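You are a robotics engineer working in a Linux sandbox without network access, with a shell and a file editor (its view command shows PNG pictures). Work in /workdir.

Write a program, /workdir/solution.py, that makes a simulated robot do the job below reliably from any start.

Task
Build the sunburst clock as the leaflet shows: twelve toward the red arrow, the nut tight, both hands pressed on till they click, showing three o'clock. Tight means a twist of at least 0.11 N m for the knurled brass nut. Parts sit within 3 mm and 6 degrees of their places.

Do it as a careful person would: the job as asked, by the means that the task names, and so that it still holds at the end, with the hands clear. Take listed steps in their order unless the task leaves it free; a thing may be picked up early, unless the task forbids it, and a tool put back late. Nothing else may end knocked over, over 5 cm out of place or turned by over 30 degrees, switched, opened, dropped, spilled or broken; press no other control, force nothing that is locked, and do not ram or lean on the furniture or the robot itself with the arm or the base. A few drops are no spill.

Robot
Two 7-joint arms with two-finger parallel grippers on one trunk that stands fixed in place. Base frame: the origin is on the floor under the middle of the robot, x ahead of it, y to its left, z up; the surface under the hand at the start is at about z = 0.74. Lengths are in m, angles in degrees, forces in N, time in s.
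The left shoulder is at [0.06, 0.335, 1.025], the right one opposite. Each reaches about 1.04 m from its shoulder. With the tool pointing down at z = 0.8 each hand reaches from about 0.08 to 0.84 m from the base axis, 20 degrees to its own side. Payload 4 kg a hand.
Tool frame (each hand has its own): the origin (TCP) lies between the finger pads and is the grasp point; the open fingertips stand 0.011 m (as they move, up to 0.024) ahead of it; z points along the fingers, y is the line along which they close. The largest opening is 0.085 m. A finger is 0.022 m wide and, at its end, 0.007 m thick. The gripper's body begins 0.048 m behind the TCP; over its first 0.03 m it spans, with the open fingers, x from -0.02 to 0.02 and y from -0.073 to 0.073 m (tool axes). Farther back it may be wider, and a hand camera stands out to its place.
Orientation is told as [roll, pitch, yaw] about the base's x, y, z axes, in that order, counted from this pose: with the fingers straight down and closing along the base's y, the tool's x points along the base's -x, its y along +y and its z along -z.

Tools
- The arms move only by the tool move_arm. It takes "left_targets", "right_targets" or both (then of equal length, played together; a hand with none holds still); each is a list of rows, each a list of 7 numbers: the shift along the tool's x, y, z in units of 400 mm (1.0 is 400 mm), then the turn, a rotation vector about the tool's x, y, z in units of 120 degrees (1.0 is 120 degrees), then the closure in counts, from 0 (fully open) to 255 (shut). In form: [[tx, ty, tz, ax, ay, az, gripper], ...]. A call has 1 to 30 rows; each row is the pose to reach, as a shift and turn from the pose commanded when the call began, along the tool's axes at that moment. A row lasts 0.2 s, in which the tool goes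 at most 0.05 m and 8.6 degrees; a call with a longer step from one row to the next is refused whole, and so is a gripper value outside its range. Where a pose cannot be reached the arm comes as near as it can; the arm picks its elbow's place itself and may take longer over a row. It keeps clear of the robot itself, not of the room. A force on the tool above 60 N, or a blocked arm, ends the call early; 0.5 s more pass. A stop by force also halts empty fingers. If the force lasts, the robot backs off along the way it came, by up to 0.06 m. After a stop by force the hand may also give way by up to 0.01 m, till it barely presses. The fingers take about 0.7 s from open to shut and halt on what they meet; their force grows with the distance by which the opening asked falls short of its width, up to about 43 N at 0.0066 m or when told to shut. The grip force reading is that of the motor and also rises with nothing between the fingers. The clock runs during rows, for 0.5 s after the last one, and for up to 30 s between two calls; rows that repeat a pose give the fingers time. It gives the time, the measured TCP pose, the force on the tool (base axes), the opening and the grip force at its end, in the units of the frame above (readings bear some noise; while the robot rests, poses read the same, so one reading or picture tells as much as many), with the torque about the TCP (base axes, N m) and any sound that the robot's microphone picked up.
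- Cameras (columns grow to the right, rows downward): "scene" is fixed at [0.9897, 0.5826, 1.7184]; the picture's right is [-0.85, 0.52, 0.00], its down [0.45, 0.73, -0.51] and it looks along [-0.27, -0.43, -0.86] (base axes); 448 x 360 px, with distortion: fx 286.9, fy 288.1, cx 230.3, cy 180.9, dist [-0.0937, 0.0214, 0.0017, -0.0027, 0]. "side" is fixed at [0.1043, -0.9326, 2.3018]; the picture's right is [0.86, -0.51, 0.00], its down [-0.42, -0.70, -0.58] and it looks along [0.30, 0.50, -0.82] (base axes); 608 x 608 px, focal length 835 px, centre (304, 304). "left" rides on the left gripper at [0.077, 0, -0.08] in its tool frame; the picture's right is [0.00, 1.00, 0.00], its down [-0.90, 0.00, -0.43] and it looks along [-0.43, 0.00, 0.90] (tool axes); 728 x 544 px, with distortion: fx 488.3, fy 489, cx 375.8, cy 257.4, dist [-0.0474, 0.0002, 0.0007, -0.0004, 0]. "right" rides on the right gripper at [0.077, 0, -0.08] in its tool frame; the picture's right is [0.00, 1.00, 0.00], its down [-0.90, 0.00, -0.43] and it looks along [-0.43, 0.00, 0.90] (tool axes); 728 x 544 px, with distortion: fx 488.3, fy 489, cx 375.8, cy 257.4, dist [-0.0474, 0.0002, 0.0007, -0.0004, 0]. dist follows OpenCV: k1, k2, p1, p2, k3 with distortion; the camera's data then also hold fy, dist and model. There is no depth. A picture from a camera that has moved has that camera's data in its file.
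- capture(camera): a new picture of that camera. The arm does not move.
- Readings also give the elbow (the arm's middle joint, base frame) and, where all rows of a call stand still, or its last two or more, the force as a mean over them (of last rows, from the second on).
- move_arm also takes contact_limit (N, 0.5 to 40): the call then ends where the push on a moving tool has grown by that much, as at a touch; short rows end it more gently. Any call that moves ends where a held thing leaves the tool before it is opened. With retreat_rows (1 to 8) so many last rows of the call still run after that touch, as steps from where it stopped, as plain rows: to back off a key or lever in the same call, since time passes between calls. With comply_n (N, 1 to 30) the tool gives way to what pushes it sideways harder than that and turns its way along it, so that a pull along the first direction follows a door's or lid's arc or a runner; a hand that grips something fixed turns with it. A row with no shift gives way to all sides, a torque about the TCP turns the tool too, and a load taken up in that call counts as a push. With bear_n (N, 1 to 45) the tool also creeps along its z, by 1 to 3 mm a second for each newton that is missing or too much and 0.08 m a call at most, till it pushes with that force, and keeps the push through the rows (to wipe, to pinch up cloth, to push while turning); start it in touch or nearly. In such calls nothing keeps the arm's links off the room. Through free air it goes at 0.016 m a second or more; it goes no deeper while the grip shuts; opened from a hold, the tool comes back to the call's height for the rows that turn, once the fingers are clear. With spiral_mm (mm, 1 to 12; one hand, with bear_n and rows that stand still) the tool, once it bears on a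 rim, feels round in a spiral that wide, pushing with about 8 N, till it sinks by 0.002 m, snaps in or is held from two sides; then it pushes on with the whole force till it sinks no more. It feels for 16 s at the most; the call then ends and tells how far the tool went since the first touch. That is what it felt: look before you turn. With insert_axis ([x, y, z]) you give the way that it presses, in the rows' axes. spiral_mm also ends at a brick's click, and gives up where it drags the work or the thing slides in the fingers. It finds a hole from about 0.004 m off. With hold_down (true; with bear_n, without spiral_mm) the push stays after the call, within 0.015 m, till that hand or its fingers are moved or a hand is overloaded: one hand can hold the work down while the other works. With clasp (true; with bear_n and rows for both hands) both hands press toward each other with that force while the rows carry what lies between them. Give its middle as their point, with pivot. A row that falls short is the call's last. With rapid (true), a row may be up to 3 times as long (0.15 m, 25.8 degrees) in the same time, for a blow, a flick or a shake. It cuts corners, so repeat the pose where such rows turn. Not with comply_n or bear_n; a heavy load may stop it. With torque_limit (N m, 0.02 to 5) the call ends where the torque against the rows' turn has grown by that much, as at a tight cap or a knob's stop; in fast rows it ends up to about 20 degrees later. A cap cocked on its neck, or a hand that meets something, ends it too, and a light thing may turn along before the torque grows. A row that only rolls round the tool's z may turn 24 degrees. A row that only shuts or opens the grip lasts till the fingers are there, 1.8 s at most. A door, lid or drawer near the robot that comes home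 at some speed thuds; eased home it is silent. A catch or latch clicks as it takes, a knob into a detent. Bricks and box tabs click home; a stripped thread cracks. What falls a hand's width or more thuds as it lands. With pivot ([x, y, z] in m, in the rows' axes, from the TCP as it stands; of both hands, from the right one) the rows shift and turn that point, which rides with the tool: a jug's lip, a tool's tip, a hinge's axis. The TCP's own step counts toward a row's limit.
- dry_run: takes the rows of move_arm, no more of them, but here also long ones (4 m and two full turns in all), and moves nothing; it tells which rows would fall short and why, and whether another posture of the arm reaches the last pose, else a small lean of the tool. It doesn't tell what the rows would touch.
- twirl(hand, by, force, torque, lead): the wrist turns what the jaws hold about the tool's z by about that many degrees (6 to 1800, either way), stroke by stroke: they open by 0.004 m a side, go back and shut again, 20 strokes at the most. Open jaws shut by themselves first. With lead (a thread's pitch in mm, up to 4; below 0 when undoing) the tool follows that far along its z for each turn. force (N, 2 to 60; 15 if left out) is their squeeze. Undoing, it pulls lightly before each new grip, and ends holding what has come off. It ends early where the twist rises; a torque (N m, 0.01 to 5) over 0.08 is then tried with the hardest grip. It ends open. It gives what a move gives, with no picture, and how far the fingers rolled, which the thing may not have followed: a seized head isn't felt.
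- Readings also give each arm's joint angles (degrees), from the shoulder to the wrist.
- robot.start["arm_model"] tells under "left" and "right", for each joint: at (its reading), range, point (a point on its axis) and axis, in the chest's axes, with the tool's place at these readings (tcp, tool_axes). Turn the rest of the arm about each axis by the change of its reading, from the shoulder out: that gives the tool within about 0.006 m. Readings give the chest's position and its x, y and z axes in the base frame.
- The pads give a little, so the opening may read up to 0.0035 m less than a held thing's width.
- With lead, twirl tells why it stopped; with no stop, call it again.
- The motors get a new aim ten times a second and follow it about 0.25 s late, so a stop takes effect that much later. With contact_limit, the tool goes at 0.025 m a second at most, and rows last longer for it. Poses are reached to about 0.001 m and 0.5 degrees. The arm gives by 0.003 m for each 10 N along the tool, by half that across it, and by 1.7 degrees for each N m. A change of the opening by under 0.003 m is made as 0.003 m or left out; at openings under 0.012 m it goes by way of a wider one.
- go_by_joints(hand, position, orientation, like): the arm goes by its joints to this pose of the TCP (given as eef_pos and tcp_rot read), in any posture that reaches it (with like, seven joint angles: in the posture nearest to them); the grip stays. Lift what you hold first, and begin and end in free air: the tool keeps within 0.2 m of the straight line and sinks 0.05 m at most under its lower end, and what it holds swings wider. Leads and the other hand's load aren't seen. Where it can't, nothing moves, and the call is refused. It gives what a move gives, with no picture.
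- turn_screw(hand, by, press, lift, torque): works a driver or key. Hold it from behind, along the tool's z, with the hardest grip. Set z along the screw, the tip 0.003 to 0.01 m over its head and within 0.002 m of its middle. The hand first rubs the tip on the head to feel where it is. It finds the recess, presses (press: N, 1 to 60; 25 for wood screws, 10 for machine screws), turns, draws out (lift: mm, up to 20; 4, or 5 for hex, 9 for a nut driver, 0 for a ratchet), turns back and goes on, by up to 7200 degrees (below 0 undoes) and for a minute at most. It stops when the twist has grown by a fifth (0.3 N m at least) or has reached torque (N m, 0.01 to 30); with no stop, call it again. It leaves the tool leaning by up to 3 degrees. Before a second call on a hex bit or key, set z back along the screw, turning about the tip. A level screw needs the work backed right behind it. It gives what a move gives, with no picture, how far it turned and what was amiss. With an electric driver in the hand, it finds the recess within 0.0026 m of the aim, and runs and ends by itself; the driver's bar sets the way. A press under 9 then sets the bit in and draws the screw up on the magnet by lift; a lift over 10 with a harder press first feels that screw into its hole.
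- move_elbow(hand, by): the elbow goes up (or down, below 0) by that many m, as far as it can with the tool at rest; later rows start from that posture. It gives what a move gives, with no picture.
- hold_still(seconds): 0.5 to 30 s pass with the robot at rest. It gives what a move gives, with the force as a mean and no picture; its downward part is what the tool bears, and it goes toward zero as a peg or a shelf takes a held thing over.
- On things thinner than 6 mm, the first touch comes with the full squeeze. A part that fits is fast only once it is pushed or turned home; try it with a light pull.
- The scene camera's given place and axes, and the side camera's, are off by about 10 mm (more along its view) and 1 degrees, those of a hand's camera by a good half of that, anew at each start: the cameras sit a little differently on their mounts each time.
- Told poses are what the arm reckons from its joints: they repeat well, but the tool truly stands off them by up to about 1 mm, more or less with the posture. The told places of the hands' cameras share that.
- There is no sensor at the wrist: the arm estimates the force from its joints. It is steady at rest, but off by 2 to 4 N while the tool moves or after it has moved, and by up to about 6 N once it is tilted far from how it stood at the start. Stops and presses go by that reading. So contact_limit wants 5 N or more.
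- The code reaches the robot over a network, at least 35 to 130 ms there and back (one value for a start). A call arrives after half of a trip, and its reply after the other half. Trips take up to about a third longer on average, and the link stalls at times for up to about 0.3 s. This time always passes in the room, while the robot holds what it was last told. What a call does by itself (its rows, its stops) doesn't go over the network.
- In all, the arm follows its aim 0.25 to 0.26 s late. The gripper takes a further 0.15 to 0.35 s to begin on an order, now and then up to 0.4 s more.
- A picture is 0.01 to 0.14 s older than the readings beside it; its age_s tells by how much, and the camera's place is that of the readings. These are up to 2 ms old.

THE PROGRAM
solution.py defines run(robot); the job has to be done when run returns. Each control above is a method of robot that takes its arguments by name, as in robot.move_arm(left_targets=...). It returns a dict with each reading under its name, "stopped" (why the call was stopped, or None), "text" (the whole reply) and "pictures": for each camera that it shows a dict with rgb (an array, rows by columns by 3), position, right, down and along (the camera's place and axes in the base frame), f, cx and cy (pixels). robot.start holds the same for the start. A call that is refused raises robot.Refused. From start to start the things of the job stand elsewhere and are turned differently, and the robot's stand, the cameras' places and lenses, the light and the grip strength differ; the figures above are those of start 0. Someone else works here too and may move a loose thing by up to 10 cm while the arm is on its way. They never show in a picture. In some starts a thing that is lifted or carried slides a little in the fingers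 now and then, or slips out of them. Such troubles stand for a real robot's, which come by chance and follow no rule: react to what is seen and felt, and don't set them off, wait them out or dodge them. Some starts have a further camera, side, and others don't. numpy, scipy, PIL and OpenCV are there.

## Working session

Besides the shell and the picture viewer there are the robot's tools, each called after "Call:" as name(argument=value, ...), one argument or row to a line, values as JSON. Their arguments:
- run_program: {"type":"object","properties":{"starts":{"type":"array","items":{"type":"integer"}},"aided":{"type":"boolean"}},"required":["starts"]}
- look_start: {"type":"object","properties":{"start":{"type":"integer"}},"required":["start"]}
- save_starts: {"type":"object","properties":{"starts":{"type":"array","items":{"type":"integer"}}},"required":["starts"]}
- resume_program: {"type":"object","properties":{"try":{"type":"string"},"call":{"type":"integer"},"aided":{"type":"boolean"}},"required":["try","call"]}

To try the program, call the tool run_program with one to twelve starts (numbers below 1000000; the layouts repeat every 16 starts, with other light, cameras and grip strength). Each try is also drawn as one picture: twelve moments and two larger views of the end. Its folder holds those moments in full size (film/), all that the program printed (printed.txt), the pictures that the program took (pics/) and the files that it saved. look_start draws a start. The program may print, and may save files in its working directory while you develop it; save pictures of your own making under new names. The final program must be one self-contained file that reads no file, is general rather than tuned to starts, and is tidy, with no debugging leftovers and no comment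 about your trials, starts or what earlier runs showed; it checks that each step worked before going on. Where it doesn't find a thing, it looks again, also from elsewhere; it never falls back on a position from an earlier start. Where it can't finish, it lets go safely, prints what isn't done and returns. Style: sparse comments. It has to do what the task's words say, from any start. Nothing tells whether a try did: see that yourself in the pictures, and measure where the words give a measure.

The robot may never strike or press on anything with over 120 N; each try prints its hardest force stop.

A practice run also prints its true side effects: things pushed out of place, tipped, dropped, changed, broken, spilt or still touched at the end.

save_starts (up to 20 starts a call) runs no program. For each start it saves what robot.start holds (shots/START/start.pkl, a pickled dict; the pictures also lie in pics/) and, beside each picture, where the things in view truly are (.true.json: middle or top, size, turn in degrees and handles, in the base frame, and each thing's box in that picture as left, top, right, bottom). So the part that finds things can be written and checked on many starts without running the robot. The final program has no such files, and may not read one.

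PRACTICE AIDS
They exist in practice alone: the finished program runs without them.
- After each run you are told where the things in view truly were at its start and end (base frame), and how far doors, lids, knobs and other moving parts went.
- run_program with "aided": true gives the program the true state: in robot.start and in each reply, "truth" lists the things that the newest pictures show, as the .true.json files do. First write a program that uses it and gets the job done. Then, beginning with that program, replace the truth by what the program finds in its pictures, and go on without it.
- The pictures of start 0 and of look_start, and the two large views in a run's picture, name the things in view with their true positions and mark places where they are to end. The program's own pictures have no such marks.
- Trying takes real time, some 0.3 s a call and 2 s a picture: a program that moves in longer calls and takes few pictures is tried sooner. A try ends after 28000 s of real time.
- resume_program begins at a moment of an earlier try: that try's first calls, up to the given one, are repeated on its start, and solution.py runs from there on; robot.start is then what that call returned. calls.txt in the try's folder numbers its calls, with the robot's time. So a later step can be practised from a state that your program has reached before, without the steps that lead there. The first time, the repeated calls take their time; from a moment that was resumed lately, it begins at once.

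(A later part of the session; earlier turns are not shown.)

```bash
cd /workdir; cat src/a_geom.py src/b_view.py
```

```text
"""Builds the sunburst clock. Lengths are in mm and angles in degrees; a pose is a 4x4 matrix."""
import cv2
import numpy as np
from numpy.linalg import inv, norm
from scipy.ndimage import gaussian_filter1d
from scipy.optimize import least_squares
from scipy.spatial.transform import Rotation


class Trouble(Exception):
    pass


# ---------------------------------------------------------------- geometry

DOWN = np.diag([1.0, -1.0, -1.0, 1.0])


def wrap(a):
    return (a + 180) % 360 - 180


def sin(a):
    return np.sin(np.radians(a))


def cos(a):
    return np.cos(np.radians(a))


def bearing(v):
    return np.degrees(np.arctan2(v[..., 1], v[..., 0]))


def pose(x=0, y=0, z=0, yaw=0, roll=0, pitch=0):
    """One pose, or an array of them if the arguments are arrays."""
    args = np.stack(np.broadcast_arrays(x, y, z, yaw, roll, pitch), -1).astype(float)
    flat = args.reshape(-1, 6)
    T = np.tile(np.eye(4), (len(flat), 1, 1))
    T[:, :3, :3] = Rotation.from_euler('ZXY', flat[:, 3:], degrees=True).as_matrix()
    T[:, :3, 3] = flat[:, :3]
    return T.reshape(args.shape[:-1] + (4, 4))


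def turned(vector, shift=(0, 0, 0)):
    T = np.eye(4)
    T[:3, :3] = Rotation.from_rotvec(vector, degrees=True).as_matrix()
    T[:3, 3] = shift
    return T


def rotvec(T):
    return Rotation.from_matrix(T[:3, :3]).as_rotvec(degrees=True)


def moved(T, shift):
    T = T.copy()
    T[..., :3, 3] += shift
    return T


def raised(T, dz):
    return moved(T, (0, 0, dz))


def place(T, points):
    return points @ np.swapaxes(T[..., :3, :3], -1, -2) + T[..., None, :3, 3]


def at(T):
    return T[..., :3, 3]


def yaw_of(T):
    return bearing(T[..., :3, 0])


def heading(T):
    """Where the camera side of a tool points, whatever the tool's lean."""
    return np.degrees(np.arctan2(T[..., 1, 0] + T[..., 0, 1], T[..., 0, 0] - T[..., 1, 1]))


def tilt(T):
    return np.degrees(np.arccos(np.clip(np.abs(T[..., 2, 2]), 0, 1)))


def grid(*axes):
    return [a.ravel() for a in np.meshgrid(*axes, indexing='ij')]


def ring(r, z, n=60):
    a = np.arange(n) * 360 / n
    return np.stack([r * cos(a), r * sin(a), np.full(n, float(z))], -1)


def lathe(*profile):
    return np.vstack([ring(r, z) for r, z in profile])


def rod(*profile):
    return lathe(*profile)[:, [2, 0, 1]]


def box(x, y, z, step=1e9):
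    axes = [np.linspace(a, b, int(np.ceil(abs(b - a) / step)) + 1) for a, b in (x, y, z)]
    return np.stack(grid(*axes), -1)


def kite(z, *outline):
    return np.array([(x, s * y, z) for x, y in outline for s in (1, -1)], float)


# ---------------------------------------------------------------- the kit

NAMES = {'long': 'long gold rays', 'short': 'short brown rays', 'dial': 'dial', 'bezel': 'bezel',
         'nut': 'nut', 'red': 'short red hand', 'black': 'long black hand', 'hub': 'hub'}
HUB_RADIUS, HUB_HEIGHT, HOLE_Z, HOLE_DEPTH, PIN_TOP = 70, 38, -10, 27.5, 38
HALF = {'long': 56.5, 'short': 40.5}
HOLES = {'long': (0, 90, 180, -90), 'short': (45, 135, -135, -45)}
SLOTS, REST_Z = (-78, -26, 26, 78), 17.5
SEAT = {'dial': 0, 'bezel': 0, 'nut': 13, 'red': 23, 'black': 31}
LOOSE = {'dial': 0, 'bezel': 0, 'nut': 19, 'red': 24, 'black': 32}  # before screwing or pressing
POINTS_TO = {'dial': 0, 'red': -90, 'black': 0}
WIDTH = {'long': 10.6, 'short': 10.6, 'dial': 35, 'bezel': 13, 'nut': 24, 'red': 14.4, 'black': 14.4}
TIP_FLOOR = {'dial': 5.2, 'bezel': 4.5, 'nut': 1.6, 'red': 2.2, 'black': 2.2}


def ray_shape(half, stick, cap):
    return [(stick, rod((3.8, -half), (5.3, 2 - half), (5.3, half - 13))),
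            (cap, rod((6.8, half - 13), (8, half - 11.5), (8, half - 2), (6, half)))]


def rest_shape(half, rails):
    return [('wood', box((-half, half), (-100, 100), (0, 5)))] + \
           [('wood', box((u - 3.5, u + 3.5), (-100, 100), (5, 12))) for u in rails] + \
           [(None, box((u - 3.5, u + 3.5), (y - 11.5, y + 11.5), (12, 18))) for u in rails for y in SLOTS]


# Convex pieces with their colours. A part's x is where its cap, blade, twelve or arrow points.
SHAPES = {
    'hub': [('wood', lathe((70, -20), (70, 0))),
            ('red', kite(0, (52.3, 8.5), (69.3, 0))),
            ('red', kite(0, (27.5, 3), (53, 3))),
            ('gold', lathe((3.85, 0), (3.85, 22))),
            ('white', lathe((2.75, 22), (2.75, 31))),
            (None, lathe((1.7, 31), (1.7, PIN_TOP)))],
    'long': ray_shape(HALF['long'], 'gold', 'white'),
    'short': ray_shape(HALF['short'], 'brown', 'red'),
    'long rest': rest_shape(49, (-37.5, 37.5)),
    'short rest': rest_shape(33, (-22, 22)),
    'dial': [('white', lathe((56, 0), (56, 3))),
             ('red', kite(3, (44.7, 5.4), (55, 0))),
             ('gold', lathe((17.5, 3), (17.5, 13)))],
    'bezel': [('wood', lathe((69.5, 0), (69.5, 9), (66, 12)))],
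    'nut': [('gold', lathe((12, 0), (12, 8)))],
    'red': [('red', lathe((7.2, 0), (7.2, 8))), ('red', kite(0.8, (6, 1.8), (24, 5.25), (34.5, 0)))],
    'black': [('dark', lathe((7.2, 0), (7.2, 8))), ('dark', kite(0.8, (6, 1.5), (35.5, 4), (50.5, 0)))],
}
ARC = np.vstack([ring(r, z, 24)[:2] for r in (57, 70) for z in (0, 12)])
SOLIDS = {kind: [points for _, points in pieces] for kind, pieces in SHAPES.items()}
SOLIDS['bezel'] = [place(pose(yaw=a), ARC) for a in range(0, 360, 15)]


class Thing:
    def __init__(self, kind, T):
        self.kind, self.T = kind, T

    def points(self):
        points = np.vstack(SOLIDS[self.kind])
        if self.kind in HALF:
            half = HALF[self.kind]
            points = np.vstack([points[::5], box((-half, half), (-3.7, 3.7), (-3.7, 3.7), 8)])
        return points


# ---------------------------------------------------------------- the gripper

CAMERA = np.array([77.0, 0.0, -80.0])
OPEN = 85.2


def tip_z(opening):
    """How far the fingertips stand ahead of the TCP."""
    return np.sqrt(57 ** 2 - (opening / 2 - 6.3) ** 2) - 33


def gripper(opening, step=1e9):
    y, z = opening / 2, tip_z(opening)
    finger = [box((-11, 11), (y, y + 7.5), (z - 38, z), step),
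              box((-12, 12), (y + 6, y + 14), (z - 40, z - 9), step),
              box((-14, 14), (y, y + 20), (z - 62, z - 38), 2 * step),
              box((-14, 14), (y + 15, y + 45), (z - 66, z - 44), 2 * step)]
    return finger + [points * (1, -1, 1) for points in finger]


BODY = np.vstack([box((-20, 20), (-73, 73), (-48, -48), 7), ring(44, -78, 40), box((40, 100), (-25, 25), (-62, -62), 7)])


def hand_points(*openings):
    return np.vstack([points for o in openings for points in gripper(o, 6)] + [BODY])


def boss_grasp(kind, turn, pitch):
    back = np.clip(pitch / 2 - 3, 0, 6)  # a leaning finger grips near its lower corner
    tips = pose(0, 0, TIP_FLOOR[kind] + (11 - back) * sin(pitch), turn, 0, -pitch) @ DOWN
    return tips @ pose(back, 0, -tip_z(WIDTH[kind]))


def grasps(kind):
    """Tool poses in the part's frame from which it can be gripped, with a cost for each."""
    reach = tip_z(WIDTH[kind])
    if kind in HALF:
        along = (2, 8, -4, 15) if kind == 'long' else (2, -1, 5, 9, 13)
        u, side, pitch, roll, past = grid(along, (0, 180), range(-10, 36, 5), range(-25, 26, 5), (6, 4))
        G = pose(u, 0, 0, side, roll, -pitch) @ DOWN @ pose(z=past - reach)
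        return G, side / 30 + np.abs(u - 2) / 8 + (6 - past)
    turn, pitch = grid(range(0, 360, 10), (0, 2, 4, 6, 9, 12, 15, 18, 22, 26, 30, 35, 40))
    if kind == 'bezel':
        turn, pitch, side = [np.tile(a, 2) for a in (turn, pitch)] + [np.repeat((90, -90), len(turn))]
        G = pose(yaw=turn) @ pose(63.2, 0, TIP_FLOOR[kind] + 11 * sin(pitch), side, 0, -pitch) @ DOWN @ pose(z=-reach)
        return G, np.where(pitch > 22, np.inf, pitch / 4)
    return boss_grasp(kind, turn, pitch), pitch / 8


GRASPS = {kind: grasps(kind) for kind in WIDTH}


class Relief:
    """Heights of what stands on the table, in cells of 1 mm."""
    CORNER, SIZE = np.array([300, -800]), (800, 1600)

    def __init__(self, things, table):
        solids = [place(t.T, points) for t in things for points in SOLIDS[t.kind]]
        self.z = np.full(self.SIZE, table, np.float32)
        for points in sorted(solids, key=lambda p: p[:, 2].max()):
            outline = cv2.convexHull(np.round(points[:, 1::-1] - self.CORNER[::-1]).astype(np.int32))
            cv2.fillConvexPoly(self.z, outline, float(points[:, 2].max()))
        self.grown = {}

    def clearance(self, T, points, margin):
        """The least height of the points over everything within the margin, for each pose."""
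        if margin not in self.grown:
            self.grown[margin] = cv2.dilate(self.z, cv2.getStructuringElement(cv2.MORPH_ELLIPSE, (2 * margin + 1,) * 2))
        P = place(T.astype(np.float32), points.astype(np.float32))
        i, j = [np.clip(P[..., k] - self.CORNER[k] + 0.5, 0, self.SIZE[k] - 1).astype(int) for k in (0, 1)]
        return (P[..., 2] - self.grown[margin][i, j]).min(-1)

    def crowding(self, T, points):
        """No cost with room to spare, an infinite one for a collision."""
        cost = np.where(self.clearance(T, points, 1) < 0.8, np.inf, 0)
        for margin, fine in ((2, 4), (4, 2), (7, 1)):
            free = np.isfinite(cost)
            cost[free] += fine * (self.clearance(T[free], points, margin) < 1.2)
        return cost


# ---------------------------------------------------------------- pictures

class View:
    """A hand camera's picture, with the tool's pose and opening at that moment."""

    def __init__(self, picture, tool, opening, mount):
        self.rgb = np.asarray(picture['rgb'], np.float32)
        self.focal = np.array([picture['f'], picture.get('fy', picture['f'])])
        self.centre = np.array([picture['cx'], picture['cy']])
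        self.dist = np.array(picture.get('dist', np.zeros(5)), float)
        self.tool, self.opening = tool, opening
        self.told = np.eye(4)
        self.told[:3, :3] = Rotation.from_matrix(np.array([picture[k] for k in ('right', 'down', 'along')]).T).as_matrix()
        self.told[:3, 3] = place(tool, CAMERA[None])[0]
        self.mount(mount)

    def mount(self, error):
        self.T = self.told @ turned(error[3:], error[:3])

    def lens(self, q):
        x, y = q[..., 0], q[..., 1]
        r2 = np.minimum(x * x + y * y, 2)
        k1, k2, p1, p2, k3 = self.dist
        g = 1 + r2 * (k1 + r2 * (k2 + r2 * k3))
        return np.stack([x * g + 2 * p1 * x * y + p2 * (r2 + 2 * x * x),
                         y * g + 2 * p2 * x * y + p1 * (r2 + 2 * y * y)], -1)

    def pixel(self, P):
        C = (P - at(self.T)) @ self.T[:3, :3]
        return self.lens(C[..., :2] / np.maximum(C[..., 2:], 1)) * self.focal + self.centre

    def scale(self, P):
        """Pixels to the millimetre at a point."""
        return self.focal[0] / max((P - at(self.T)) @ self.T[:3, 2], 1)
```

```bash
cd /workdir; cat src/c_arm.py
```

```text
# ---------------------------------------------------------------- the arms

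STILL = np.zeros(6)


def counts(opening):
    return int(np.clip(255 * (1 - opening / OPEN), 0, 255))


class Link:
    """Passes calls on to the robot and keeps the newest readings."""

    def __init__(self, robot):
        self.robot, self.reply = robot, robot.start

    def call(self, name, **arguments):
        try:
            self.reply = getattr(self.robot, name)(**arguments)
        except self.robot.Refused as refusal:
            raise Trouble(f'{name} was refused: {refusal}')
        return self.reply


class Arm:
    def __init__(self, link, name):
        self.link, self.name = link, name
        self.side = 1 if name == 'left' else -1
        start = link.robot.start
        model = start['arm_model'][name]
        joints = 1000 * (np.array(model['point'] + [model['tcp']]) @ start['chest axes'] + start['chest position'])
        self.shoulder = joints[1]
        self.span = norm(joints[3] - joints[1]) + norm(joints[5] - joints[3])
        self.wrist = norm(joints[7] - joints[5])
        self.rest_pose = pose(400, 520 * self.side, 1020, 25 * self.side) @ DOWN
        self.mount = np.zeros(6)
        self.closure = 0
        self.held = self.hold = None
        self.parked = False

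    def read(self, name):
        return np.array(self.link.reply[f'{self.name}_{name}'], float)

    @property
    def tool(self):
        roll, pitch, yaw = self.read('tcp_rot')
        return pose(*1000 * self.read('eef_pos'), yaw, 0, pitch) @ pose(roll=roll) @ pose(yaw=180) @ DOWN

    @property
    def opening(self):
        return 1000 * float(self.read('opening'))

    def to_wrist(self, T):
        return at(T) - self.wrist * T[..., :3, 2] - self.shoulder

    def strain(self, T):
        """How awkward tool poses are; infinite where they are out of reach."""
        wrist = self.to_wrist(T)
        slack = self.span - norm(wrist, axis=-1)
        twist = np.abs(wrap(heading(T) - bearing(wrist)))
        cost = np.maximum(22 - slack, 0) / 8 + np.maximum(twist - 110, 0) / 25 + (tilt(T) / 14) ** 2
        return np.where((slack < 7) | (slack > 400) | (twist > 158), np.inf, cost)

    def reachable(self, T, slack=10):
        """The pose, leaned outward as far as it has to be."""
        for _ in range(60):
            wrist = self.to_wrist(T)
            if norm(wrist) < self.span - slack:
                break
            lean = turned(np.array([wrist[1], -wrist[0], 0]) / norm(wrist[:2]))
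            T = moved(lean @ moved(T, -at(T)), at(T))
        return T

    def path(self, start, goal, step, turn=8.0):
        """Poses along a straight way; the tool turns the way that its last joint allows."""
        last_joint = -self.side * self.read('joint angles')[6]
        ends = []
        for T, twist in ((start, last_joint), (goal, 0)):
            near = bearing(self.to_wrist(T)) + twist
            yaw = near + wrap(heading(T) - near)
            ends.append(np.r_[at(T), yaw, rotvec(T @ inv(pose(yaw=yaw) @ DOWN))[:2]])
        way = ends[1] - ends[0]
        n = int(max(norm(way[:3]) / step, norm(way[3:]) / turn)) + 1
        return np.array([turned((*s[4:], 0), s[:3]) @ pose(yaw=s[3]) @ DOWN
                         for s in np.linspace(ends[0], ends[1], n + 1)[1:]])

    def play(self, steps, closures=None, **options):
        """Plays steps (shift and turn in the tool's axes) and tells why they were stopped, if they were."""
        closures = closures or [self.closure] * len(steps)
        rows = [[*map(float, np.r_[step[:3] / 400, step[3:] / 120]), c] for step, c in zip(steps, closures)]
        stopped = self.link.call('move_arm', **{f'{self.name}_targets': rows}, **options)['stopped']
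        self.closure, self.parked = closures[-1], False
        if self.held and self.opening < WIDTH[self.held.kind] - 5:
            lost, self.held = self.held, None
            raise Trouble(f'a part slipped from the fingers ({NAMES[lost.kind]})')
        return stopped

    def move(self, goal, step=45, settle=0, **options):
        """Goes straight to the goal and tells whether something stopped it."""
        for _ in range(12):
            start = self.tool
            path = self.path(start, goal, min(step, 30) if self.held else step)
            steps = [np.r_[at(D), rotvec(D)] for D in inv(start) @ path[:20]]
            last = len(path) <= 20
            stopped = self.play(steps + steps[-1:] * (settle if last else 0), **options)
            if stopped or last:
                return bool(stopped)
        return True

    def arc(self, axis, angles, sink=0):
        """Steps that turn the tool about an upright axis, sinking evenly on the way."""
        start = self.tool
        drops = sink * angles / angles[-1]
        if tilt(start) < 1:
            return [np.array([0, 0, drop, 0, 0, -a]) for a, drop in zip(angles, drops)]
        way = inv(start) @ pose(*axis[:2], -drops, angles) @ pose(*-axis[:2]) @ start
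        return [np.r_[at(D), a * start[2, :3]] for a, D in zip(angles, way)]

    def go(self, goal, **options):
        """A move through free air, which has to arrive."""
        for _ in range(3):
            stopped = self.move(goal, **options)
            miss = inv(self.tool) @ goal
            if norm(at(miss)) < 3 and norm(rotvec(miss)) < 2:
                return
            if stopped and norm(self.read('contact_force')) > 15:
                break
        raise Trouble(f'the {self.name} arm did not get where it was sent')

    def rise(self, dz):
        self.go(self.reachable(raised(self.tool, dz), 5), step=20)

    def grip(self, opening):
        if counts(opening) != self.closure:
            self.play([STILL], [counts(opening)])

    def bear(self, force, rows, **options):
        """Pushes straight down with that force and gives the reply."""
        down = [float(v) for v in -self.tool[2, :3]]
        self.play([STILL] * rows, bear_n=force, insert_axis=down, **options)
        return self.link.reply

    def raise_elbow(self):
        if abs(self.read('joint angles')[2]) > 25:
            self.link.call('move_elbow', hand=self.name, by=0.2)

    def look(self):
        picture = self.link.robot.capture(camera=self.name)['pictures'][self.name]
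        return View(picture, self.tool, self.opening, self.mount)

    def view_pose(self, target, distance, yaw, pitch=25):
        """A pose in reach from which the camera looks at the target."""
        T = pose(yaw=yaw, pitch=-pitch) @ DOWN
        aim = CAMERA + distance * np.array([-sin(22), 0, cos(22)])
        for _ in range(6):
            T = self.reachable(moved(T, target - place(T, aim[None])[0]), 15)
        return T
```

```bash
cd /workdir; cat src/e_job.py
```

```text
# ---------------------------------------------------------------- the job

TORQUE = 0.17  # N m; the margin over 0.11 covers the error of the arm's reading


class Plan:
    def __init__(self, cost=np.inf, thing=None, arm=None, grasp=None, opening=None, goal=None):
        self.cost, self.thing, self.arm, self.grasp, self.opening, self.goal = cost, thing, arm, grasp, opening, goal


class Job:
    def __init__(self, robot):
        self.link = Link(robot)
        self.arms = [Arm(self.link, 'left'), Arm(self.link, 'right')]
        self.table = 740.0
        self.hub = None
        self.loose = []   # what lies on the table, the ray rests included
        self.fitted = {}  # what sits on the hub: rays by the angle of their hole, other parts by kind
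        self.fast = set()
        self.seen_by = None

    # ------------------------------------------------------------ where things belong

    def home(self, key):
        if key in SEAT:
            return self.hub.T @ pose(z=(SEAT if key in self.fast else LOOSE)[key], yaw=POINTS_TO.get(key, 0))
        kind = 'long' if key in HOLES['long'] else 'short'
        return self.hub.T @ pose(yaw=key) @ pose(HUB_RADIUS - HOLE_DEPTH + HALF[kind], 0, HOLE_Z)

    def all_rays(self):
        return [Thing(kind, self.home(hole)) for kind in HOLES for hole in HOLES[kind]]

    def relief(self, *without, more=()):
        things = [self.hub, *self.loose, *self.fitted.values(), *more]
        return Relief([t for t in things if t and t not in without], self.table)

    def lying(self, kind):
        return [t for t in self.loose if t.kind == kind]

    # ------------------------------------------------------------ planning

    def choose(self, thing, goals, extra, approach, relief=None, best=None):
        """The easiest way to take the thing to one of the goals, coming from the approach's side."""
        best = best or Plan()
        relief = relief or self.relief(thing)
        G, base = GRASPS[thing.kind]
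        width = WIDTH[thing.kind]
        picks, puts = thing.T @ G, goals[:, None] @ G
        holding = hand_points(width, width + 9)
        for arm in self.arms:
            cost = base + arm.strain(raised(picks, 20)) + extra[:, None]
            cost = cost + np.maximum(arm.strain(puts), arm.strain(moved(puts, approach)))
            used = cost.min(0) < best.cost
            room = np.zeros((2, len(G)))
            for k, (gap, fine) in enumerate(((18, 0), (9, 2))):
                room[k, used] = fine + relief.crowding(picks[used], hand_points(width, width + gap))
            cost += room.min(0)
            order = np.argsort(cost, None)
            for first in range(0, len(order), 150):
                i, j = np.unravel_index(order[first:first + 150], cost.shape)
                if not cost[i[0], j[0]] < best.cost:
                    break
                total = cost[i, j] + np.maximum(*[relief.crowding(moved(puts[i, j], share * np.array(approach)), holding)
                                                  for share in (0, 0.8)])
                k = total.argmin()
                if total[k] < best.cost:
                    best = Plan(total[k], thing, arm, G[j[k]], width + (18, 9)[room[:, j[k]].argmin()], goals[i[k]])
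        return best

    def plan_ray(self, kind, hole):
        home = self.home(hole)
        roll, short = grid(range(-45, 46, 5), (0, 6, 11))
        out = home[:3, 0] * (HOLE_DEPTH + 8)
        best = Plan()
        for ray in sorted(self.lying(kind), key=lambda t: norm(at(t.T) - at(home))):
            way = np.array([home, moved(home, out)])
            if self.relief(ray, self.hub).clearance(way, ray.points(), 2).min() > 0.5:
                # Rays that the sunburst will stand over go first.
                delay = min(norm(place(ray.T, ray.points()) - at(self.hub.T), axis=1).min(), 230) / 12
                best = self.choose(ray, home @ pose(short, roll=roll), delay + np.minimum(short, 1) * 5 + short / 2, out, best=best)
        return best

    def covered(self, thing, rays):
        points = place(thing.T, thing.points())
        return Relief(rays, self.table).clearance(np.eye(4), points * (1, 1, 0), 5) < -self.table - 1

    def free_spots(self, thing):
        """Places on the bare table outside the sunburst, the nearest first."""
        free = self.bare & (self.relief(thing).z < self.table + 0.5)
        free = cv2.circle(free.astype(np.uint8), tuple(int(v) for v in (at(self.hub.T)[:2] - Relief.CORNER)[::-1]), 160, 0, -1)
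        room = cv2.distanceTransform(free, cv2.DIST_L2, 5)[::10, ::10]
        middle = thing.points().mean(0)
        size = norm((thing.points() - middle)[:, :2], axis=1).max()
        spots = np.argwhere(room > max(size + 8, 35)) * 10 + Relief.CORNER - place(thing.T, middle[None])[0, :2]
        spots = spots[np.argsort(norm(spots, axis=1))]
        return np.c_[spots, np.zeros(len(spots))]

    # ------------------------------------------------------------ moving about

    def use(self, arm):
        for other in self.arms:
            if other is not arm and not other.parked:
                self.travel(other, other.rest_pose)
                other.raise_elbow()
                other.parked = True

    def travel(self, arm, goal, settle=0):
        """Up, across and down; a held part stays low, an empty hand clears everything."""
        start = arm.tool
        points = hand_points(arm.opening)
        level = self.table + 125
        if arm.held:
            points = np.vstack([points, place(arm.hold, arm.held.points())])
            level = min(start[2, 3], goal[2, 3])
        relief = self.relief(arm.held)
        for _ in range(30):
            up, over = [arm.reachable(raised(T, level - T[2, 3])) if T[2, 3] < level else T for T in (start, goal)]
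            if relief.clearance(np.array([up, *arm.path(up, over, 8)]), points, 10).min() > 7:
                break
            level += 6
        if up is not start:
            arm.go(up, step=25)
        if over is not goal:
            arm.go(over)
        arm.go(goal, settle=settle)

    def look_from(self, arm, T):
        self.use(arm)
        arm.grip(OPEN)
        self.travel(arm, T, settle=3)
        return arm.look()

    def take(self, plan, close=True):
        thing, arm = plan.thing, plan.arm
        self.use(arm)
        arm.raise_elbow()
        self.travel(arm, arm.reachable(raised(thing.T @ plan.grasp, 75)), settle=3)
        arm.grip(max(plan.opening, 50))
        before = place(thing.T @ plan.grasp, np.zeros((1, 3)))
        self.find_again(arm.look(), thing)
        T = thing.T @ plan.grasp
        if norm(at(T) - before) > 6:
            raise Moved()
        arm.grip(plan.opening)
        arm.go(arm.reachable(raised(T, 28), 5))
        for height in (8, 0):
            arm.move(raised(T, height), step=5, contact_limit=8)
            if arm.tool[2, 3] > T[2, 3] + height + 2.5:
                raise Trouble(f'the fingers met something on the way down ({NAMES[thing.kind]})')
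        if not close:
            return
        arm.grip(0)
        if abs(arm.opening - WIDTH[thing.kind]) > 2.5:
            raise Trouble(f'the grip missed ({NAMES[thing.kind]})')
        arm.held = thing
        arm.hold = moved(inv(plan.grasp), at(inv(arm.tool) @ T) * (1, 0, 1))
        if thing in self.loose:
            self.loose.remove(thing)

    def carry(self, arm, goal):
        """Takes the held part to a pose in free air, and sees how it lies in the fingers there."""
        self.travel(arm, arm.reachable(goal @ inv(arm.hold), 5), settle=3)
        self.find_held(arm)

    def let_go(self, arm):
        thing, arm.held = arm.held, None
        thing.T = arm.tool @ arm.hold
        arm.grip(WIDTH[thing.kind] + 9)
        arm.rise(30)
        return thing

    def set_down(self, arm, goal):
        self.carry(arm, raised(goal, 12))
        arm.move(raised(goal, -1.5) @ inv(arm.hold), step=4, contact_limit=5)
        self.loose.append(self.let_go(arm))

    # ------------------------------------------------------------ the steps; each tells when it is done

    def make_room(self):
        rays = self.all_rays()
        for thing in self.loose:
            if thing.kind in SEAT and (self.covered(thing, rays) or self.plan_part(thing, rays).cost > 40):
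                self.put_aside(thing)
                return False
        return True

    def plan_aside(self, thing):
        spots = self.free_spots(thing)[:400:8]
        plan = self.choose(thing, np.array([moved(thing.T, s) for s in spots]), norm(spots, axis=1) / 20, (0, 0, 15))
        if not plan.arm:
            raise Trouble(f'no way to move a part aside ({NAMES[thing.kind]})')
        return plan

    def put_aside(self, thing):
        plan = self.plan_aside(thing)
        self.take(plan)
        self.set_down(plan.arm, plan.goal)

    def add_rays(self, kind):
        for hole in HOLES[kind]:
            if hole in self.fitted and (inv(self.home(hole)) @ self.fitted[hole].T)[0, 3] > 2:
                self.push_home(hole)
                return False
        plans = {hole: self.plan_ray(kind, hole) for hole in HOLES[kind] if hole not in self.fitted}
        if not plans:
            return True
        possible = [hole for hole in plans if plans[hole].arm]
        if not possible:
            raise Trouble(f'no ray can be taken to its hole ({NAMES[kind]})')
        hole = max(possible, key=lambda hole: plans[hole].cost)
        self.insert(plans[hole], hole)
        return False

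    def insert(self, plan, hole):
        arm = plan.arm
        in_hole = inv(self.home(hole)) @ plan.goal
        if self.seen_by is not arm:
            self.inspect(arm)
        self.take(plan)
        goal = self.home(hole) @ in_hole
        depth = HOLE_DEPTH - in_hole[0, 3]

        def tool_at(deep):
            return goal @ pose(depth - deep) @ inv(arm.hold)

        self.carry(arm, raised(goal @ pose(depth + 8), 14))
        arm.move(tool_at(-8), step=5, contact_limit=8)
        if norm(at(arm.tool) - at(tool_at(-8))) > 3:
            raise Trouble('a ray met something in front of its hole')
        arm.move(tool_at(-2), step=3, settle=2)
        free = arm.read('contact_force')
        arm.move(tool_at(7), step=3, settle=2)
        if (arm.read('contact_force') - free) @ goal[:3, 0] > 3.5:
            arm.move(tool_at(-8), step=5)
            raise Trouble('a ray missed its hole')
        arm.move(tool_at(depth + 2.5), step=4, settle=1)
        self.fitted[hole] = self.let_go(arm)
        self.inspect(arm)

    def push_home(self, hole):
        ray = self.fitted[hole]
        plan = self.choose(ray, self.home(hole)[None], np.zeros(1), (0, 0, 0))
        if not plan.arm:
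            raise Trouble('a ray cannot be pushed home')
        self.take(plan)
        out = (inv(self.home(hole)) @ ray.T)[0, 3]
        plan.arm.move(moved(plan.arm.tool, -(out + 2.5) * self.home(hole)[:3, 0]), step=3, settle=1)
        self.let_go(plan.arm)
        self.inspect(plan.arm)

    def plan_part(self, thing, more=()):
        turns = np.arange(-180, 180, 15)
        extra = np.minimum(np.abs(turns), 1) * 2 + np.abs(turns) / 90 if thing.kind in POINTS_TO else 0 * turns
        relief = self.relief(thing, more=more)
        above = 20 if thing.kind == 'bezel' else PIN_TOP + 4 - LOOSE[thing.kind]
        return self.choose(thing, self.home(thing.kind) @ pose(yaw=turns), extra, (0, 0, above), relief)

    def put_on(self, kind):
        if not self.lying(kind):
            raise Trouble(f'a part was not found ({NAMES[kind]})')
        thing = self.lying(kind)[0]
        plan = self.plan_part(thing)
        if not plan.arm:
            raise Trouble(f'a part is out of reach ({NAMES[kind]})')
        arm = plan.arm
        turn = inv(self.home(kind)) @ plan.goal
        if self.seen_by is not arm:
            self.inspect(arm)
        self.take(plan)
        goal = self.home(kind) @ turn
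        above = 12 if kind == 'bezel' else PIN_TOP + 3 - LOOSE[kind]
        self.carry(arm, raised(goal, above + 8))
        T = goal @ inv(arm.hold)
        arm.move(raised(T, above), step=5)
        for _ in range(4):
            arm.move(raised(T, -1.5), step=4, contact_limit=5)
            if arm.tool[2, 3] < T[2, 3] + 2:
                break
            arm.bear(9, 3, spiral_mm=4)
            T = moved(T, (at(arm.tool) - at(T)) * (1, 1, 0))
        else:
            raise Trouble(f'a part did not go on ({NAMES[kind]})')
        self.fitted[kind] = self.let_go(arm)
        self.inspect(arm)

    def turn_error(self, kind):
        return wrap(yaw_of(self.home(kind)) - yaw_of(self.fitted[kind].T))

    def turn(self, kind):
        """Grips a part on the shaft and turns it toward its place, as far as one grip allows."""
        thing, error = self.fitted[kind], self.turn_error(kind)
        shares = np.array([1, 1 / 2, 1 / 3, 1 / 4] if abs(error) > 30 else [1])
        plan = self.choose(thing, thing.T @ pose(yaw=error * shares), 3 / shares, (0, 0, 0))
        if not plan.arm:
            raise Trouble(f'a part cannot be turned ({NAMES[kind]})')
        share = wrap(yaw_of(plan.goal) - yaw_of(thing.T)) / (error or 1) if abs(error) > 30 else 1
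        self.take(plan)
        arm = plan.arm
        by = error * share + wrap(self.turn_error(kind) - error)
        self.swing(arm, at(thing.T), by)
        return arm, abs(share) > 0.99

    def swing(self, arm, axis, by):
        twist = wrap(heading(arm.tool) - bearing(arm.to_wrist(arm.tool)))
        by = wrap(twist + by) - twist
        parts = int(abs(by) / 200) + 1
        for _ in range(parts):
            steps = arm.arc(axis, np.linspace(0, by / parts, int(abs(by) / parts / 8) + 2)[1:])
            arm.play(steps + steps[-1:])

    def add_dial(self):
        if 'dial' not in self.fitted:
            self.put_on('dial')
        elif abs(self.turn_error('dial')) > 1.5:
            arm, _ = self.turn('dial')
            self.let_go(arm)
            self.inspect(arm)
        else:
            return True
        return False

    def add_bezel(self):
        if 'bezel' not in self.fitted:
            self.put_on('bezel')
            return False
        return True

    def add_nut(self):
        if 'nut' not in self.fitted:
            self.put_on('nut')
        elif 'nut' not in self.fast:
            self.screw()
        else:
            return True
        return False

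    def plan_strokes(self, nut):
        """The most upright grip from which an arm can turn the nut, and how far a stroke goes."""
        for pitch, stroke in [(0, 276)] + [(p, s) for p in (3, 5, 8, 12, 16, 20, 25) for s in (96, 72)]:
            for arm in sorted(self.arms, key=lambda arm: norm(at(nut.T) - arm.shoulder)):
                turns = bearing(at(nut.T) - arm.shoulder) - yaw_of(nut.T) + np.array([0.5, 0, -0.5]) * stroke
                G = boss_grasp('nut', turns, pitch)
                if np.isfinite(arm.strain(nut.T @ G)).all():
                    return Plan(0, nut, arm, raised(G[0], SEAT['nut'] - LOOSE['nut']), 38, nut.T), stroke
        raise Trouble('the nut is out of reach')

    def screw(self):
        """Runs the nut down with a light grip, which slips at the seat, then tightens it with a hard one."""
        nut = self.fitted['nut']
        plan, stroke = self.plan_strokes(nut)
        arm = plan.arm
        self.take(plan, close=False)
        light, free = counts(WIDTH['nut'] - 4), counts(WIDTH['nut'] + 9)
        for turns in (6.3, 1.5, 1.5, 1.5):
            for _ in range(int(np.ceil(turns * 360 / stroke))):
                steps = arm.arc(at(nut.T), np.linspace(0, -stroke, 13)[1:], stroke / 360)
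                if arm.play([STILL, *steps, steps[-1], steps[-1], *steps[-2::-1], STILL], [light] * 14 + [free] * 13):
                    raise Trouble('the nut could not be turned')
            if self.tighten(arm, nut) and self.tighten(arm, nut):
                self.fast.add('nut')
                break
        arm.rise(30)
        self.inspect(arm)

    def tighten(self, arm, nut):
        start = arm.tool
        arm.grip(0)
        stopped = arm.play(arm.arc(at(nut.T), np.linspace(0, -60, 21)[1:]), torque_limit=TORQUE)
        print('  tighten', round(float(wrap(heading(arm.tool) - heading(start)))), arm.read('moment'), arm.read('grasp_force'), bool(stopped))
        arm.grip(WIDTH['nut'] + 9)
        arm.go(start)
        return bool(stopped)

    def add_hand(self, kind):
        if kind not in self.fitted:
            self.put_on(kind)
        elif kind not in self.fast or abs(self.turn_error(kind)) > 4:
            arm, there = self.turn(kind)
            if there and kind not in self.fast:
                if 'snap' in arm.bear(27, 12)['text']:
                    self.fast.add(kind)
                arm.bear(2, 10)
            self.let_go(arm)
            self.inspect(arm)
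        else:
            return True
        return False

    # ------------------------------------------------------------ the whole

    def recover(self):
        for arm in self.arms:
            if arm.held:
                thing = arm.held
                thing.T = arm.tool @ arm.hold
                arm.rise(15)
                spot = self.free_spots(thing)[0]
                goal = moved(thing.T, spot)
                goal[2, 3] = self.table + (7 if thing.kind in HALF else 0)
                self.set_down(arm, goal)
            if arm.closure and arm.tool[2, 3] < self.table + 120:
                arm.grip(min(arm.opening + 10, OPEN))
                arm.rise(40)
        self.inspect()
        self.survey()

    def work(self, step, *arguments, tries=3):
        failures = 0
        for _ in range(tries + (9 if step == self.add_rays else 3)):
            try:
                if step(*arguments):
                    return
            except Moved:
                pass
            except Trouble as trouble:
                print('Trying again:', trouble)
                failures += 1
                if failures == tries:
                    break
                self.recover()
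        raise Trouble('a step did not succeed')

    def build(self):
        self.prepare()
        self.work(self.make_room)
        for kind in HOLES:
            self.work(self.add_rays, kind)
        self.work(self.add_dial)
        self.work(self.add_bezel)
        self.work(self.add_nut)
        for kind in ('red', 'black'):
            self.work(self.add_hand, kind)
        self.use(None)
```

```bash
cd /workdir; cat dev/aided.py dev/log.py dev/build.sh dev/ov.py dev/vis0.py dev/plantest.py; ls runs | tail -20; du -sh runs; df -h . | tail -1
```

```text
class Moved(Exception):
    pass


def from_truth(t):
    n=t['name']; c=np.array(t['centre'])*1000; a=t['yaw']+90
    if 'hub' in n: return Thing('hub',pose(*c,a))
    if 'rest' in n: return Thing('long rest' if t['size'][1]>0.08 else 'short rest',pose(c[0],c[1],c[2]-9,a))
    if 'ray' in n: return Thing(n.split()[0],pose(c[0],c[1],757.5 if abs(c[2]-758)<1 else c[2],a))
    if 'dial' in n: return Thing('dial',pose(c[0],c[1],t['foot_top_z'][0]*1000,a))
    if 'bezel' in n: return Thing('bezel',pose(c[0],c[1],c[2]-6,a))
    if 'nut' in n: return Thing('nut',pose(c[0],c[1],c[2]-4,a))
    if 'red' in n: return Thing('red',pose(c[0],c[1],c[2]-4,a-90)@pose(-13.7))
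    if 'black' in n: return Thing('black',pose(c[0],c[1],c[2]-4,a)@pose(-21.7))


class Aided(Job):
    def truth(self):
        return [t for t in map(from_truth, LOG.truth) if t]

    def on_clock(self, t):
        return norm((at(t.T) - at(self.hub.T))[:2]) < (125 if t.kind in HALF else 10) and t.T[2, 3] > 760

    def survey(self):
        things = []
        for arm in self.arms:
            for y in (420, 130):
                LOG.tag = 'survey'
                self.look_from(arm, arm.view_pose(np.array([728, y * arm.side, self.table]), 480, 0))
                for t in self.truth():
                    if not any(o.kind == t.kind and norm(at(o.T) - at(t.T)) < 5 for o in things): things.append(t)
        self.hub = [t for t in things if t.kind == 'hub'][0]
        self.loose = [t for t in things if t.kind != 'hub' and not self.on_clock(t)]
        self.bare = np.zeros(Relief.SIZE, bool); self.bare[180:640, 250:1350] = True

    def prepare(self):
        self.use(None)
        self.survey()
        for arm in self.arms[::-1]:
            az = bearing(at(self.hub.T) - arm.shoulder)
            for d, turn, pitch in ((300, 0, 25), (185, -140, 0), (260, -70, 10), (185, 0, 25), (260, 70, 10), (185, 140, 0)):
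                LOG.tag = 'calib'
                self.look_from(arm, arm.view_pose(at(self.hub.T), d, az + turn, pitch))

    def inspect(self, arm=None):
        arm = arm or self.seen_by or self.arms[0]
        LOG.tag = 'inspect'
        self.look_from(arm, arm.view_pose(at(self.hub.T), 300, bearing(at(self.hub.T) - arm.shoulder)))
        things = self.truth()
        self.hub = [t for t in things if t.kind == 'hub'][0]
        old = self.fitted
        self.fitted = {}
        for t in things:
            if t.kind in HALF and self.on_clock(t):
                self.fitted[min(HOLES[t.kind], key=lambda a: norm(at(self.home(a)) - at(t.T)))] = t
            elif t.kind in SEAT and self.on_clock(t):
                self.fitted[t.kind] = t
        for k in old:
            if k not in self.fitted:
                print('not seen on the clock', k); self.fitted[k] = old[k]
        self.seen_by = arm
        LOG.tag = 'pre'

    def find_again(self, view, thing):
        near = [t for t in self.truth() if t.kind == thing.kind and norm(at(t.T) - at(thing.T)) < 25]
        if not near: raise Trouble('not found again')
        t = near[0]
        if thing.kind in ('nut', 'bezel'): t.T = pose(*at(t.T), yaw_of(thing.T))
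        thing.T = t.T

    def find_held(self, arm):
        LOG.tag = 'held'
        LOG.extra = (arm.held.kind, arm.hold.copy())
        arm.look()
        LOG.tag = 'pre'
        T = arm.tool @ arm.hold
        raw = [(t, from_truth(t)) for t in LOG.truth]
        for r, t in raw:
            if t and t.kind == arm.held.kind and norm(at(t.T) - at(T)) < 25:
                d = at(inv(arm.tool) @ t.T) - at(arm.hold)
                print('  held', t.kind, d.round(1), 'tilt', r['tilt'], round(float(tilt(T)), 1), 'yaw', round(float(wrap(yaw_of(t.T) - yaw_of(T))), 1))
                if norm(d) > 1.9: arm.hold = moved(arm.hold, d); print('! slid', t.kind, d.round(1), r['tilt'])


def run(robot):
    LOG.attach(robot)
    job = Aided(robot)
    LOG.job = job
    try:
        job.build()
        print('DONE')
    except Trouble as t:
        print('Not done:', t)
    finally:
        LOG.dump()


import pickle


class Log:
    def __init__(self):
        self.lines = []
        self.shots, self.tag, self.extra, self.truth, self.job = [], '', None, [], None

    def attach(self, robot):
        look = Arm.look
        log = self

        class Spy:
            def __getattr__(s, name):
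                return getattr(robot, name)

            def capture(s, camera):
                r = robot.capture(camera=camera)
                log.reply = r
                log.truth = r.get('truth', [])
                return r

        def logged(arm):
            real, arm.link.robot = arm.link.robot, Spy()
            try:
                v = look(arm)
            finally:
                arm.link.robot = real
            pic = dict(log.reply['pictures'][arm.name])
            pic['rgb'] = cv2.imencode('.png', np.asarray(pic['rgb']))[1]
            j = log.job
            world = j and j.hub and dict(hub=j.hub.T, loose=[(t.kind, t.T) for t in j.loose], fitted={k: (t.kind, t.T) for k, t in j.fitted.items()}, fast=set(j.fast), table=j.table)
            log.shots.append(dict(tag=log.tag, arm=arm.name, pic=pic, tool=arm.tool, opening=arm.opening, truth=log.truth, time=arm.link.reply['time_s'],
                                  held=arm.held and (arm.held.kind, arm.hold.copy()), world=world, mount=arm.mount.copy()))
            return v
        Arm.look = logged
        for name in ('take', 'insert', 'put_on', 'turn', 'screw', 'push_home', 'put_aside'):
            self.trace(name)

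    def trace(self, name):
        f = getattr(Job, name)
        def g(job, *a, **k):
            p = a[0] if a else None
            if name == 'take':
                T = p.thing.T @ p.grasp
                print('%4.0f take %s %s c%.0f %s %.0f/%.0f' % (job.link.reply['time_s'], p.thing.kind, p.arm.name[0], p.cost, at(p.thing.T).round().astype(int), tilt(T), tilt(p.goal @ p.grasp)))
            elif name != 'put_on':
                print('%4.0f' % job.link.reply['time_s'], name, *[x for x in a if isinstance(x, (str, int))])
            return f(job, *a, **k)
        setattr(Job, name, g)

    def dump(self):
        open('log.txt', 'w').write('\n'.join(self.lines))
        pickle.dump(self.shots, open('shots.pkl', 'wb'))


LOG = Log()

_print = print


def print(*a):
    line = ' '.join(str(x) for x in a)
    LOG.lines.append(line)
    if line.startswith(('Trying', 'Not done', 'DONE', '!')): _print(LOG.job.link.reply['time_s'], line)
#!/bin/sh
cd /workdir
case "$1" in
 aided) cat src/a_geom.py src/b_view.py src/c_arm.py src/e_job.py dev/log.py dev/aided.py > solution.py;;
esac
python3 -m py_compile solution.py && wc -l solution.py
import sys,pickle
exec(open('src/a_geom.py').read()); exec(open('src/b_view.py').read())
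def tool_of(st,h):
    r,p,y=st[h+'_tcp_rot']
    T=np.eye(4); T[:3,:3]=Rotation.from_euler('xyz',[r,p,y],degrees=True).as_matrix()@np.diag([-1.,1,-1]); T[:3,3]=np.array(st[h+'_eef_pos'])*1000
    return T
def from_truth(t):
    n=t['name']; c=np.array(t['centre'])*1000; a=t['yaw']+90
    if 'hub' in n: return Thing('hub',pose(*c,a))
    if 'rest' in n: return Thing('long rest' if t['size'][1]>0.08 else 'short rest',pose(c[0],c[1],c[2]-9,a))
    if 'ray' in n: return Thing(n.split()[0],pose(c[0],c[1],757.5 if abs(c[2]-758)<1 else c[2],a))
    if 'dial' in n: return Thing('dial',pose(c[0],c[1],t['foot_top_z'][0]*1000,a))
    if 'bezel' in n: return Thing('bezel',pose(c[0],c[1],c[2]-6,a))
    if 'nut' in n: return Thing('nut',pose(c[0],c[1],c[2]-4,a))
    if 'red' in n: return Thing('red',pose(c[0],c[1],c[2]-4,a-90)@pose(-13.7))
    if 'black' in n: return Thing('black',pose(c[0],c[1],c[2]-4,a)@pose(-21.7))
def overlay(v,things,grip=True,sc=2):
    im=cv2.resize(np.clip(v.rgb,0,255).astype(np.uint8)[:,:,::-1],None,fx=sc,fy=sc,interpolation=cv2.INTER_CUBIC)
    def hull(P,col):
        uv=(v.pixel(P)+0.5)*sc-0.5
        if np.abs(uv).max()>1e4: return
        cv2.polylines(im,[(cv2.convexHull(uv.astype(np.float32))*16).astype(np.int32)],True,col,1,cv2.LINE_AA,4)
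    for t in things:
        for c,P in SHAPES[t.kind]: hull(place(t.T,P),(0,255,0))
    if grip:
        for P in gripper(v.opening): hull(place(v.tool,P),(0,255,255))
    return im
from scipy.optimize import least_squares
from scipy.ndimage import gaussian_filter1d
class View:
    def __init__(s, pic, fix=np.zeros(6)):
        s.rgb = np.ascontiguousarray(pic['rgb'])
        s.img = s.rgb.astype(np.float32)
        s.f = np.array([pic['f'], pic.get('fy', pic['f'])])
        s.c = np.array([pic['cx'], pic['cy']])
        s.k = np.array(pic.get('dist', np.zeros(5)), float)
        s.R_told = Rot.from_matrix(np.array([pic['right'], pic['down'], pic['along']]).T).as_matrix()
        s.p_told = np.array(pic['position'], float)
        s.mount(fix)
    def mount(s, fix):
        s.R = s.R_told @ rotv(fix[3:])
        s.p = s.p_told + s.R_told @ fix[:3] / 1000
    def lens(s, q):
        x, y = q[..., 0], q[..., 1]
        r2 = np.minimum(x * x + y * y, 2.0)
        k1, k2, p1, p2, k3 = s.k
        g = 1 + r2 * (k1 + r2 * (k2 + r2 * k3))
        return np.stack([x * g + 2 * p1 * x * y + p2 * (r2 + 2 * x * x), y * g + p1 * (r2 + 2 * y * y) + 2 * p2 * x * y], -1)
    def pix(s, P):
        C = (np.asarray(P) - s.p) @ s.R
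        return s.lens(C[..., :2] / np.maximum(C[..., 2:], 1e-3)) * s.f + s.c
    def ray(s, uv):
        d = (np.asarray(uv, float) - s.c) / s.f
        q = d.copy()
        for _ in range(8):
            q += d - s.lens(q)
        return np.concatenate([q, np.ones_like(q[..., :1])], -1) @ s.R.T
    def on(s, uv, z):
        d = s.ray(uv)
        return s.p + d * ((z - s.p[2]) / d[..., 2:])
    def at(s, uv):
        uv = np.asarray(uv, np.float32)
        m = uv.reshape(-1, uv.shape[-2], 2)
        return cv2.remap(s.img, m, None, cv2.INTER_LINEAR, borderMode=cv2.BORDER_REPLICATE).reshape(uv.shape[:-1] + (3,))
    def inside(s, uv, m=3):
        return (uv[..., 0] > m) & (uv[..., 1] > m) & (uv[..., 0] < s.rgb.shape[1] - 1 - m) & (uv[..., 1] < s.rgb.shape[0] - 1 - m)
    def edges(s, uv, n, w, pol=None):
        t = np.arange(-w - 2, w + 2.01, 0.5)
        tg = np.stack([-n[:, 1], n[:, 0]], -1)
        base = uv[:, None] + t[None, :, None] * n[:, None]
        prof = sum(s.at(base + k * tg[:, None]) for k in (-1.5, -0.5, 0.5, 1.5)) / 4
        d = gaussian_filter1d(prof, 1.6, axis=1, order=1, mode='nearest') * 2
        sc = np.linalg.norm(d, axis=2) if pol is None else (d @ pol if np.ndim(pol) == 1 else np.einsum('ijk,ik->ij', d, pol))
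        i = np.argmax(sc[:, 4:-4], 1) + 4
        r = np.arange(len(i))
        a, b, c = sc[r, i - 1], sc[r, i], sc[r, i + 1]
        ok = (b >= a) & (b >= c) & s.inside(uv)
        off = t[i] + 0.25 * (a - c) / np.minimum(a - 2 * b + c, -1e-6)
        return uv + np.where(ok, off, 0)[:, None] * n, np.where(ok, b, 0)
def normals(v, P, N):
    """image points and image normals for 3D curve points P with 3D tangents N[0] and outward directions N[1]"""
    uv = v.pix(P)
    t = v.pix(P + 1e-4 * N[0]) - uv
    o = v.pix(P + 1e-4 * N[1]) - uv
    n = np.stack([-t[:, 1], t[:, 0]], -1)
    n /= np.maximum(np.linalg.norm(n, axis=1), 1e-9)[:, None]
    return uv, n * np.where((n * o).sum(1) < 0, -1, 1)[:, None]
def ring(n):
    a = np.arange(n) * 2 * np.pi / n
    o = np.stack([np.cos(a), np.sin(a), 0 * a], -1)
    return o, np.stack([-np.sin(a), np.cos(a), 0 * a], -1)
def grid(im,u0,v0,sc,step=5):
    im=np.clip(im,0,255).astype(np.uint8).copy()
    for u in np.arange(np.ceil(u0/step)*step,u0+im.shape[1]/sc,step):
        im[::8,int((u-u0)*sc)]=(255,0,0); cv2.putText(im,'%d'%u,(int((u-u0)*sc),12),0,0.4,(255,255,255),1)
    for w in np.arange(np.floor(v0/step)*step,v0-im.shape[0]/sc+1e-6,-step):
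        im[int((v0-w)*sc),::8]=(255,0,0); cv2.putText(im,'%d'%w,(0,int((v0-w)*sc)),0,0.4,(255,255,255),1)
    return im
def top(v,c,ang,z,u0,u1,w,sc,step=5):
    U,W=np.meshgrid(np.arange(u0*sc,u1*sc)/sc,np.arange(w*sc,-w*sc,-1)/sc)
    a=np.radians(ang)
    P=np.stack([c[0]+U*np.cos(a)-W*np.sin(a),c[1]+U*np.sin(a)+W*np.cos(a),U*0+z],-1)/1000
    return grid(v.at(v.pix(P)),u0,w,sc,step)
import sys,pickle,json,glob,time
for f in ('src/a_geom.py','src/b_view.py','src/c_arm.py','src/e_job.py','dev/aided.py'): exec(open(f).read())
class Fake:
    def __init__(s,i): s.start=pickle.load(open(f'shots/{i}/start.pkl','rb'))
def layout(i):
    things=[]
    for f in glob.glob(f'shots/{i}/pics/*.true.json'):
        t=json.load(open(f)); t=t if isinstance(t,list) else t['things']
        for x in map(from_truth,t):
            if x and not any(o.kind==x.kind and norm(at(o.T)-at(x.T))<5 for o in things): things.append(x)
    return things
def desc(p): return '%s%.0f(%.0f/%.0f)'%(p.arm.name[0],p.cost,tilt(p.thing.T@p.grasp),tilt(p.goal@p.grasp)) if p.arm else 'NONE'
def simulate(job):
    out=[]
    rays=job.all_rays()
    for t in list(job.loose):
        if t.kind in SEAT and (job.covered(t,rays) or job.plan_part(t,rays).cost>40):
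            p=job.plan_aside(t); out.append('aside %s %.0f '%(t.kind,norm(at(p.goal)-at(t.T)))+desc(p)); t.T=p.goal
    for kind in HOLES:
        for _ in range(4):
            plans={h:job.plan_ray(kind,h) for h in HOLES[kind] if h not in job.fitted}
            ok=[h for h in plans if plans[h].arm]
            if not ok: out.append('STUCK '+kind); break
            h=max(ok,key=lambda h:plans[h].cost); p=plans[h]
            out.append('%d:'%h+desc(p)+('s' if (inv(job.home(h))@p.goal)[0,3]>1 else '')+('b' if (p.grasp[0,0]<0) else '')+('n' if p.opening<22 else ''))
            job.loose.remove(p.thing); job.fitted[h]=Thing(kind,job.home(h))
    for kind in SEAT:
        if not job.lying(kind): out.append('no '+kind); continue
        p=job.plan_part(job.lying(kind)[0]); out.append(kind+':'+desc(p)+('%+.0f'%wrap(yaw_of(p.goal)-yaw_of(job.home(kind))) if p.arm and kind in POINTS_TO else ''))
        job.fast.add(kind); job.loose.remove(job.lying(kind)[0]); job.fitted[kind]=Thing(kind,job.home(kind))
    return out
if __name__=='__main__':
  for i in map(int,sys.argv[1:]):
    job=Job(Fake(i)); th=layout(i)
    hubs=[t for t in th if t.kind=='hub']
    job.hub=hubs[0] if hubs else Thing('hub',pose(695,0,778))
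    job.loose=[t for t in th if t.kind!='hub']
    job.bare = np.zeros(Relief.SIZE, bool); job.bare[180:640, 250:1350] = True
    t0=time.time()
    print(i,at(job.hub.T)[:2],' '.join(simulate(job)),'%.0fs'%(time.time()-t0),flush=True)
015_start3
016_start3
017_start3
018_start3
019_start3
020_start0
020_start3
021_start3
022_start1
022_start10
022_start11
022_start12
022_start14
022_start15
022_start2
022_start4
022_start5
022_start6
022_start7
022_start9
1.5G	runs
/dev/vda        252G  3.0G   79G   4% /
```

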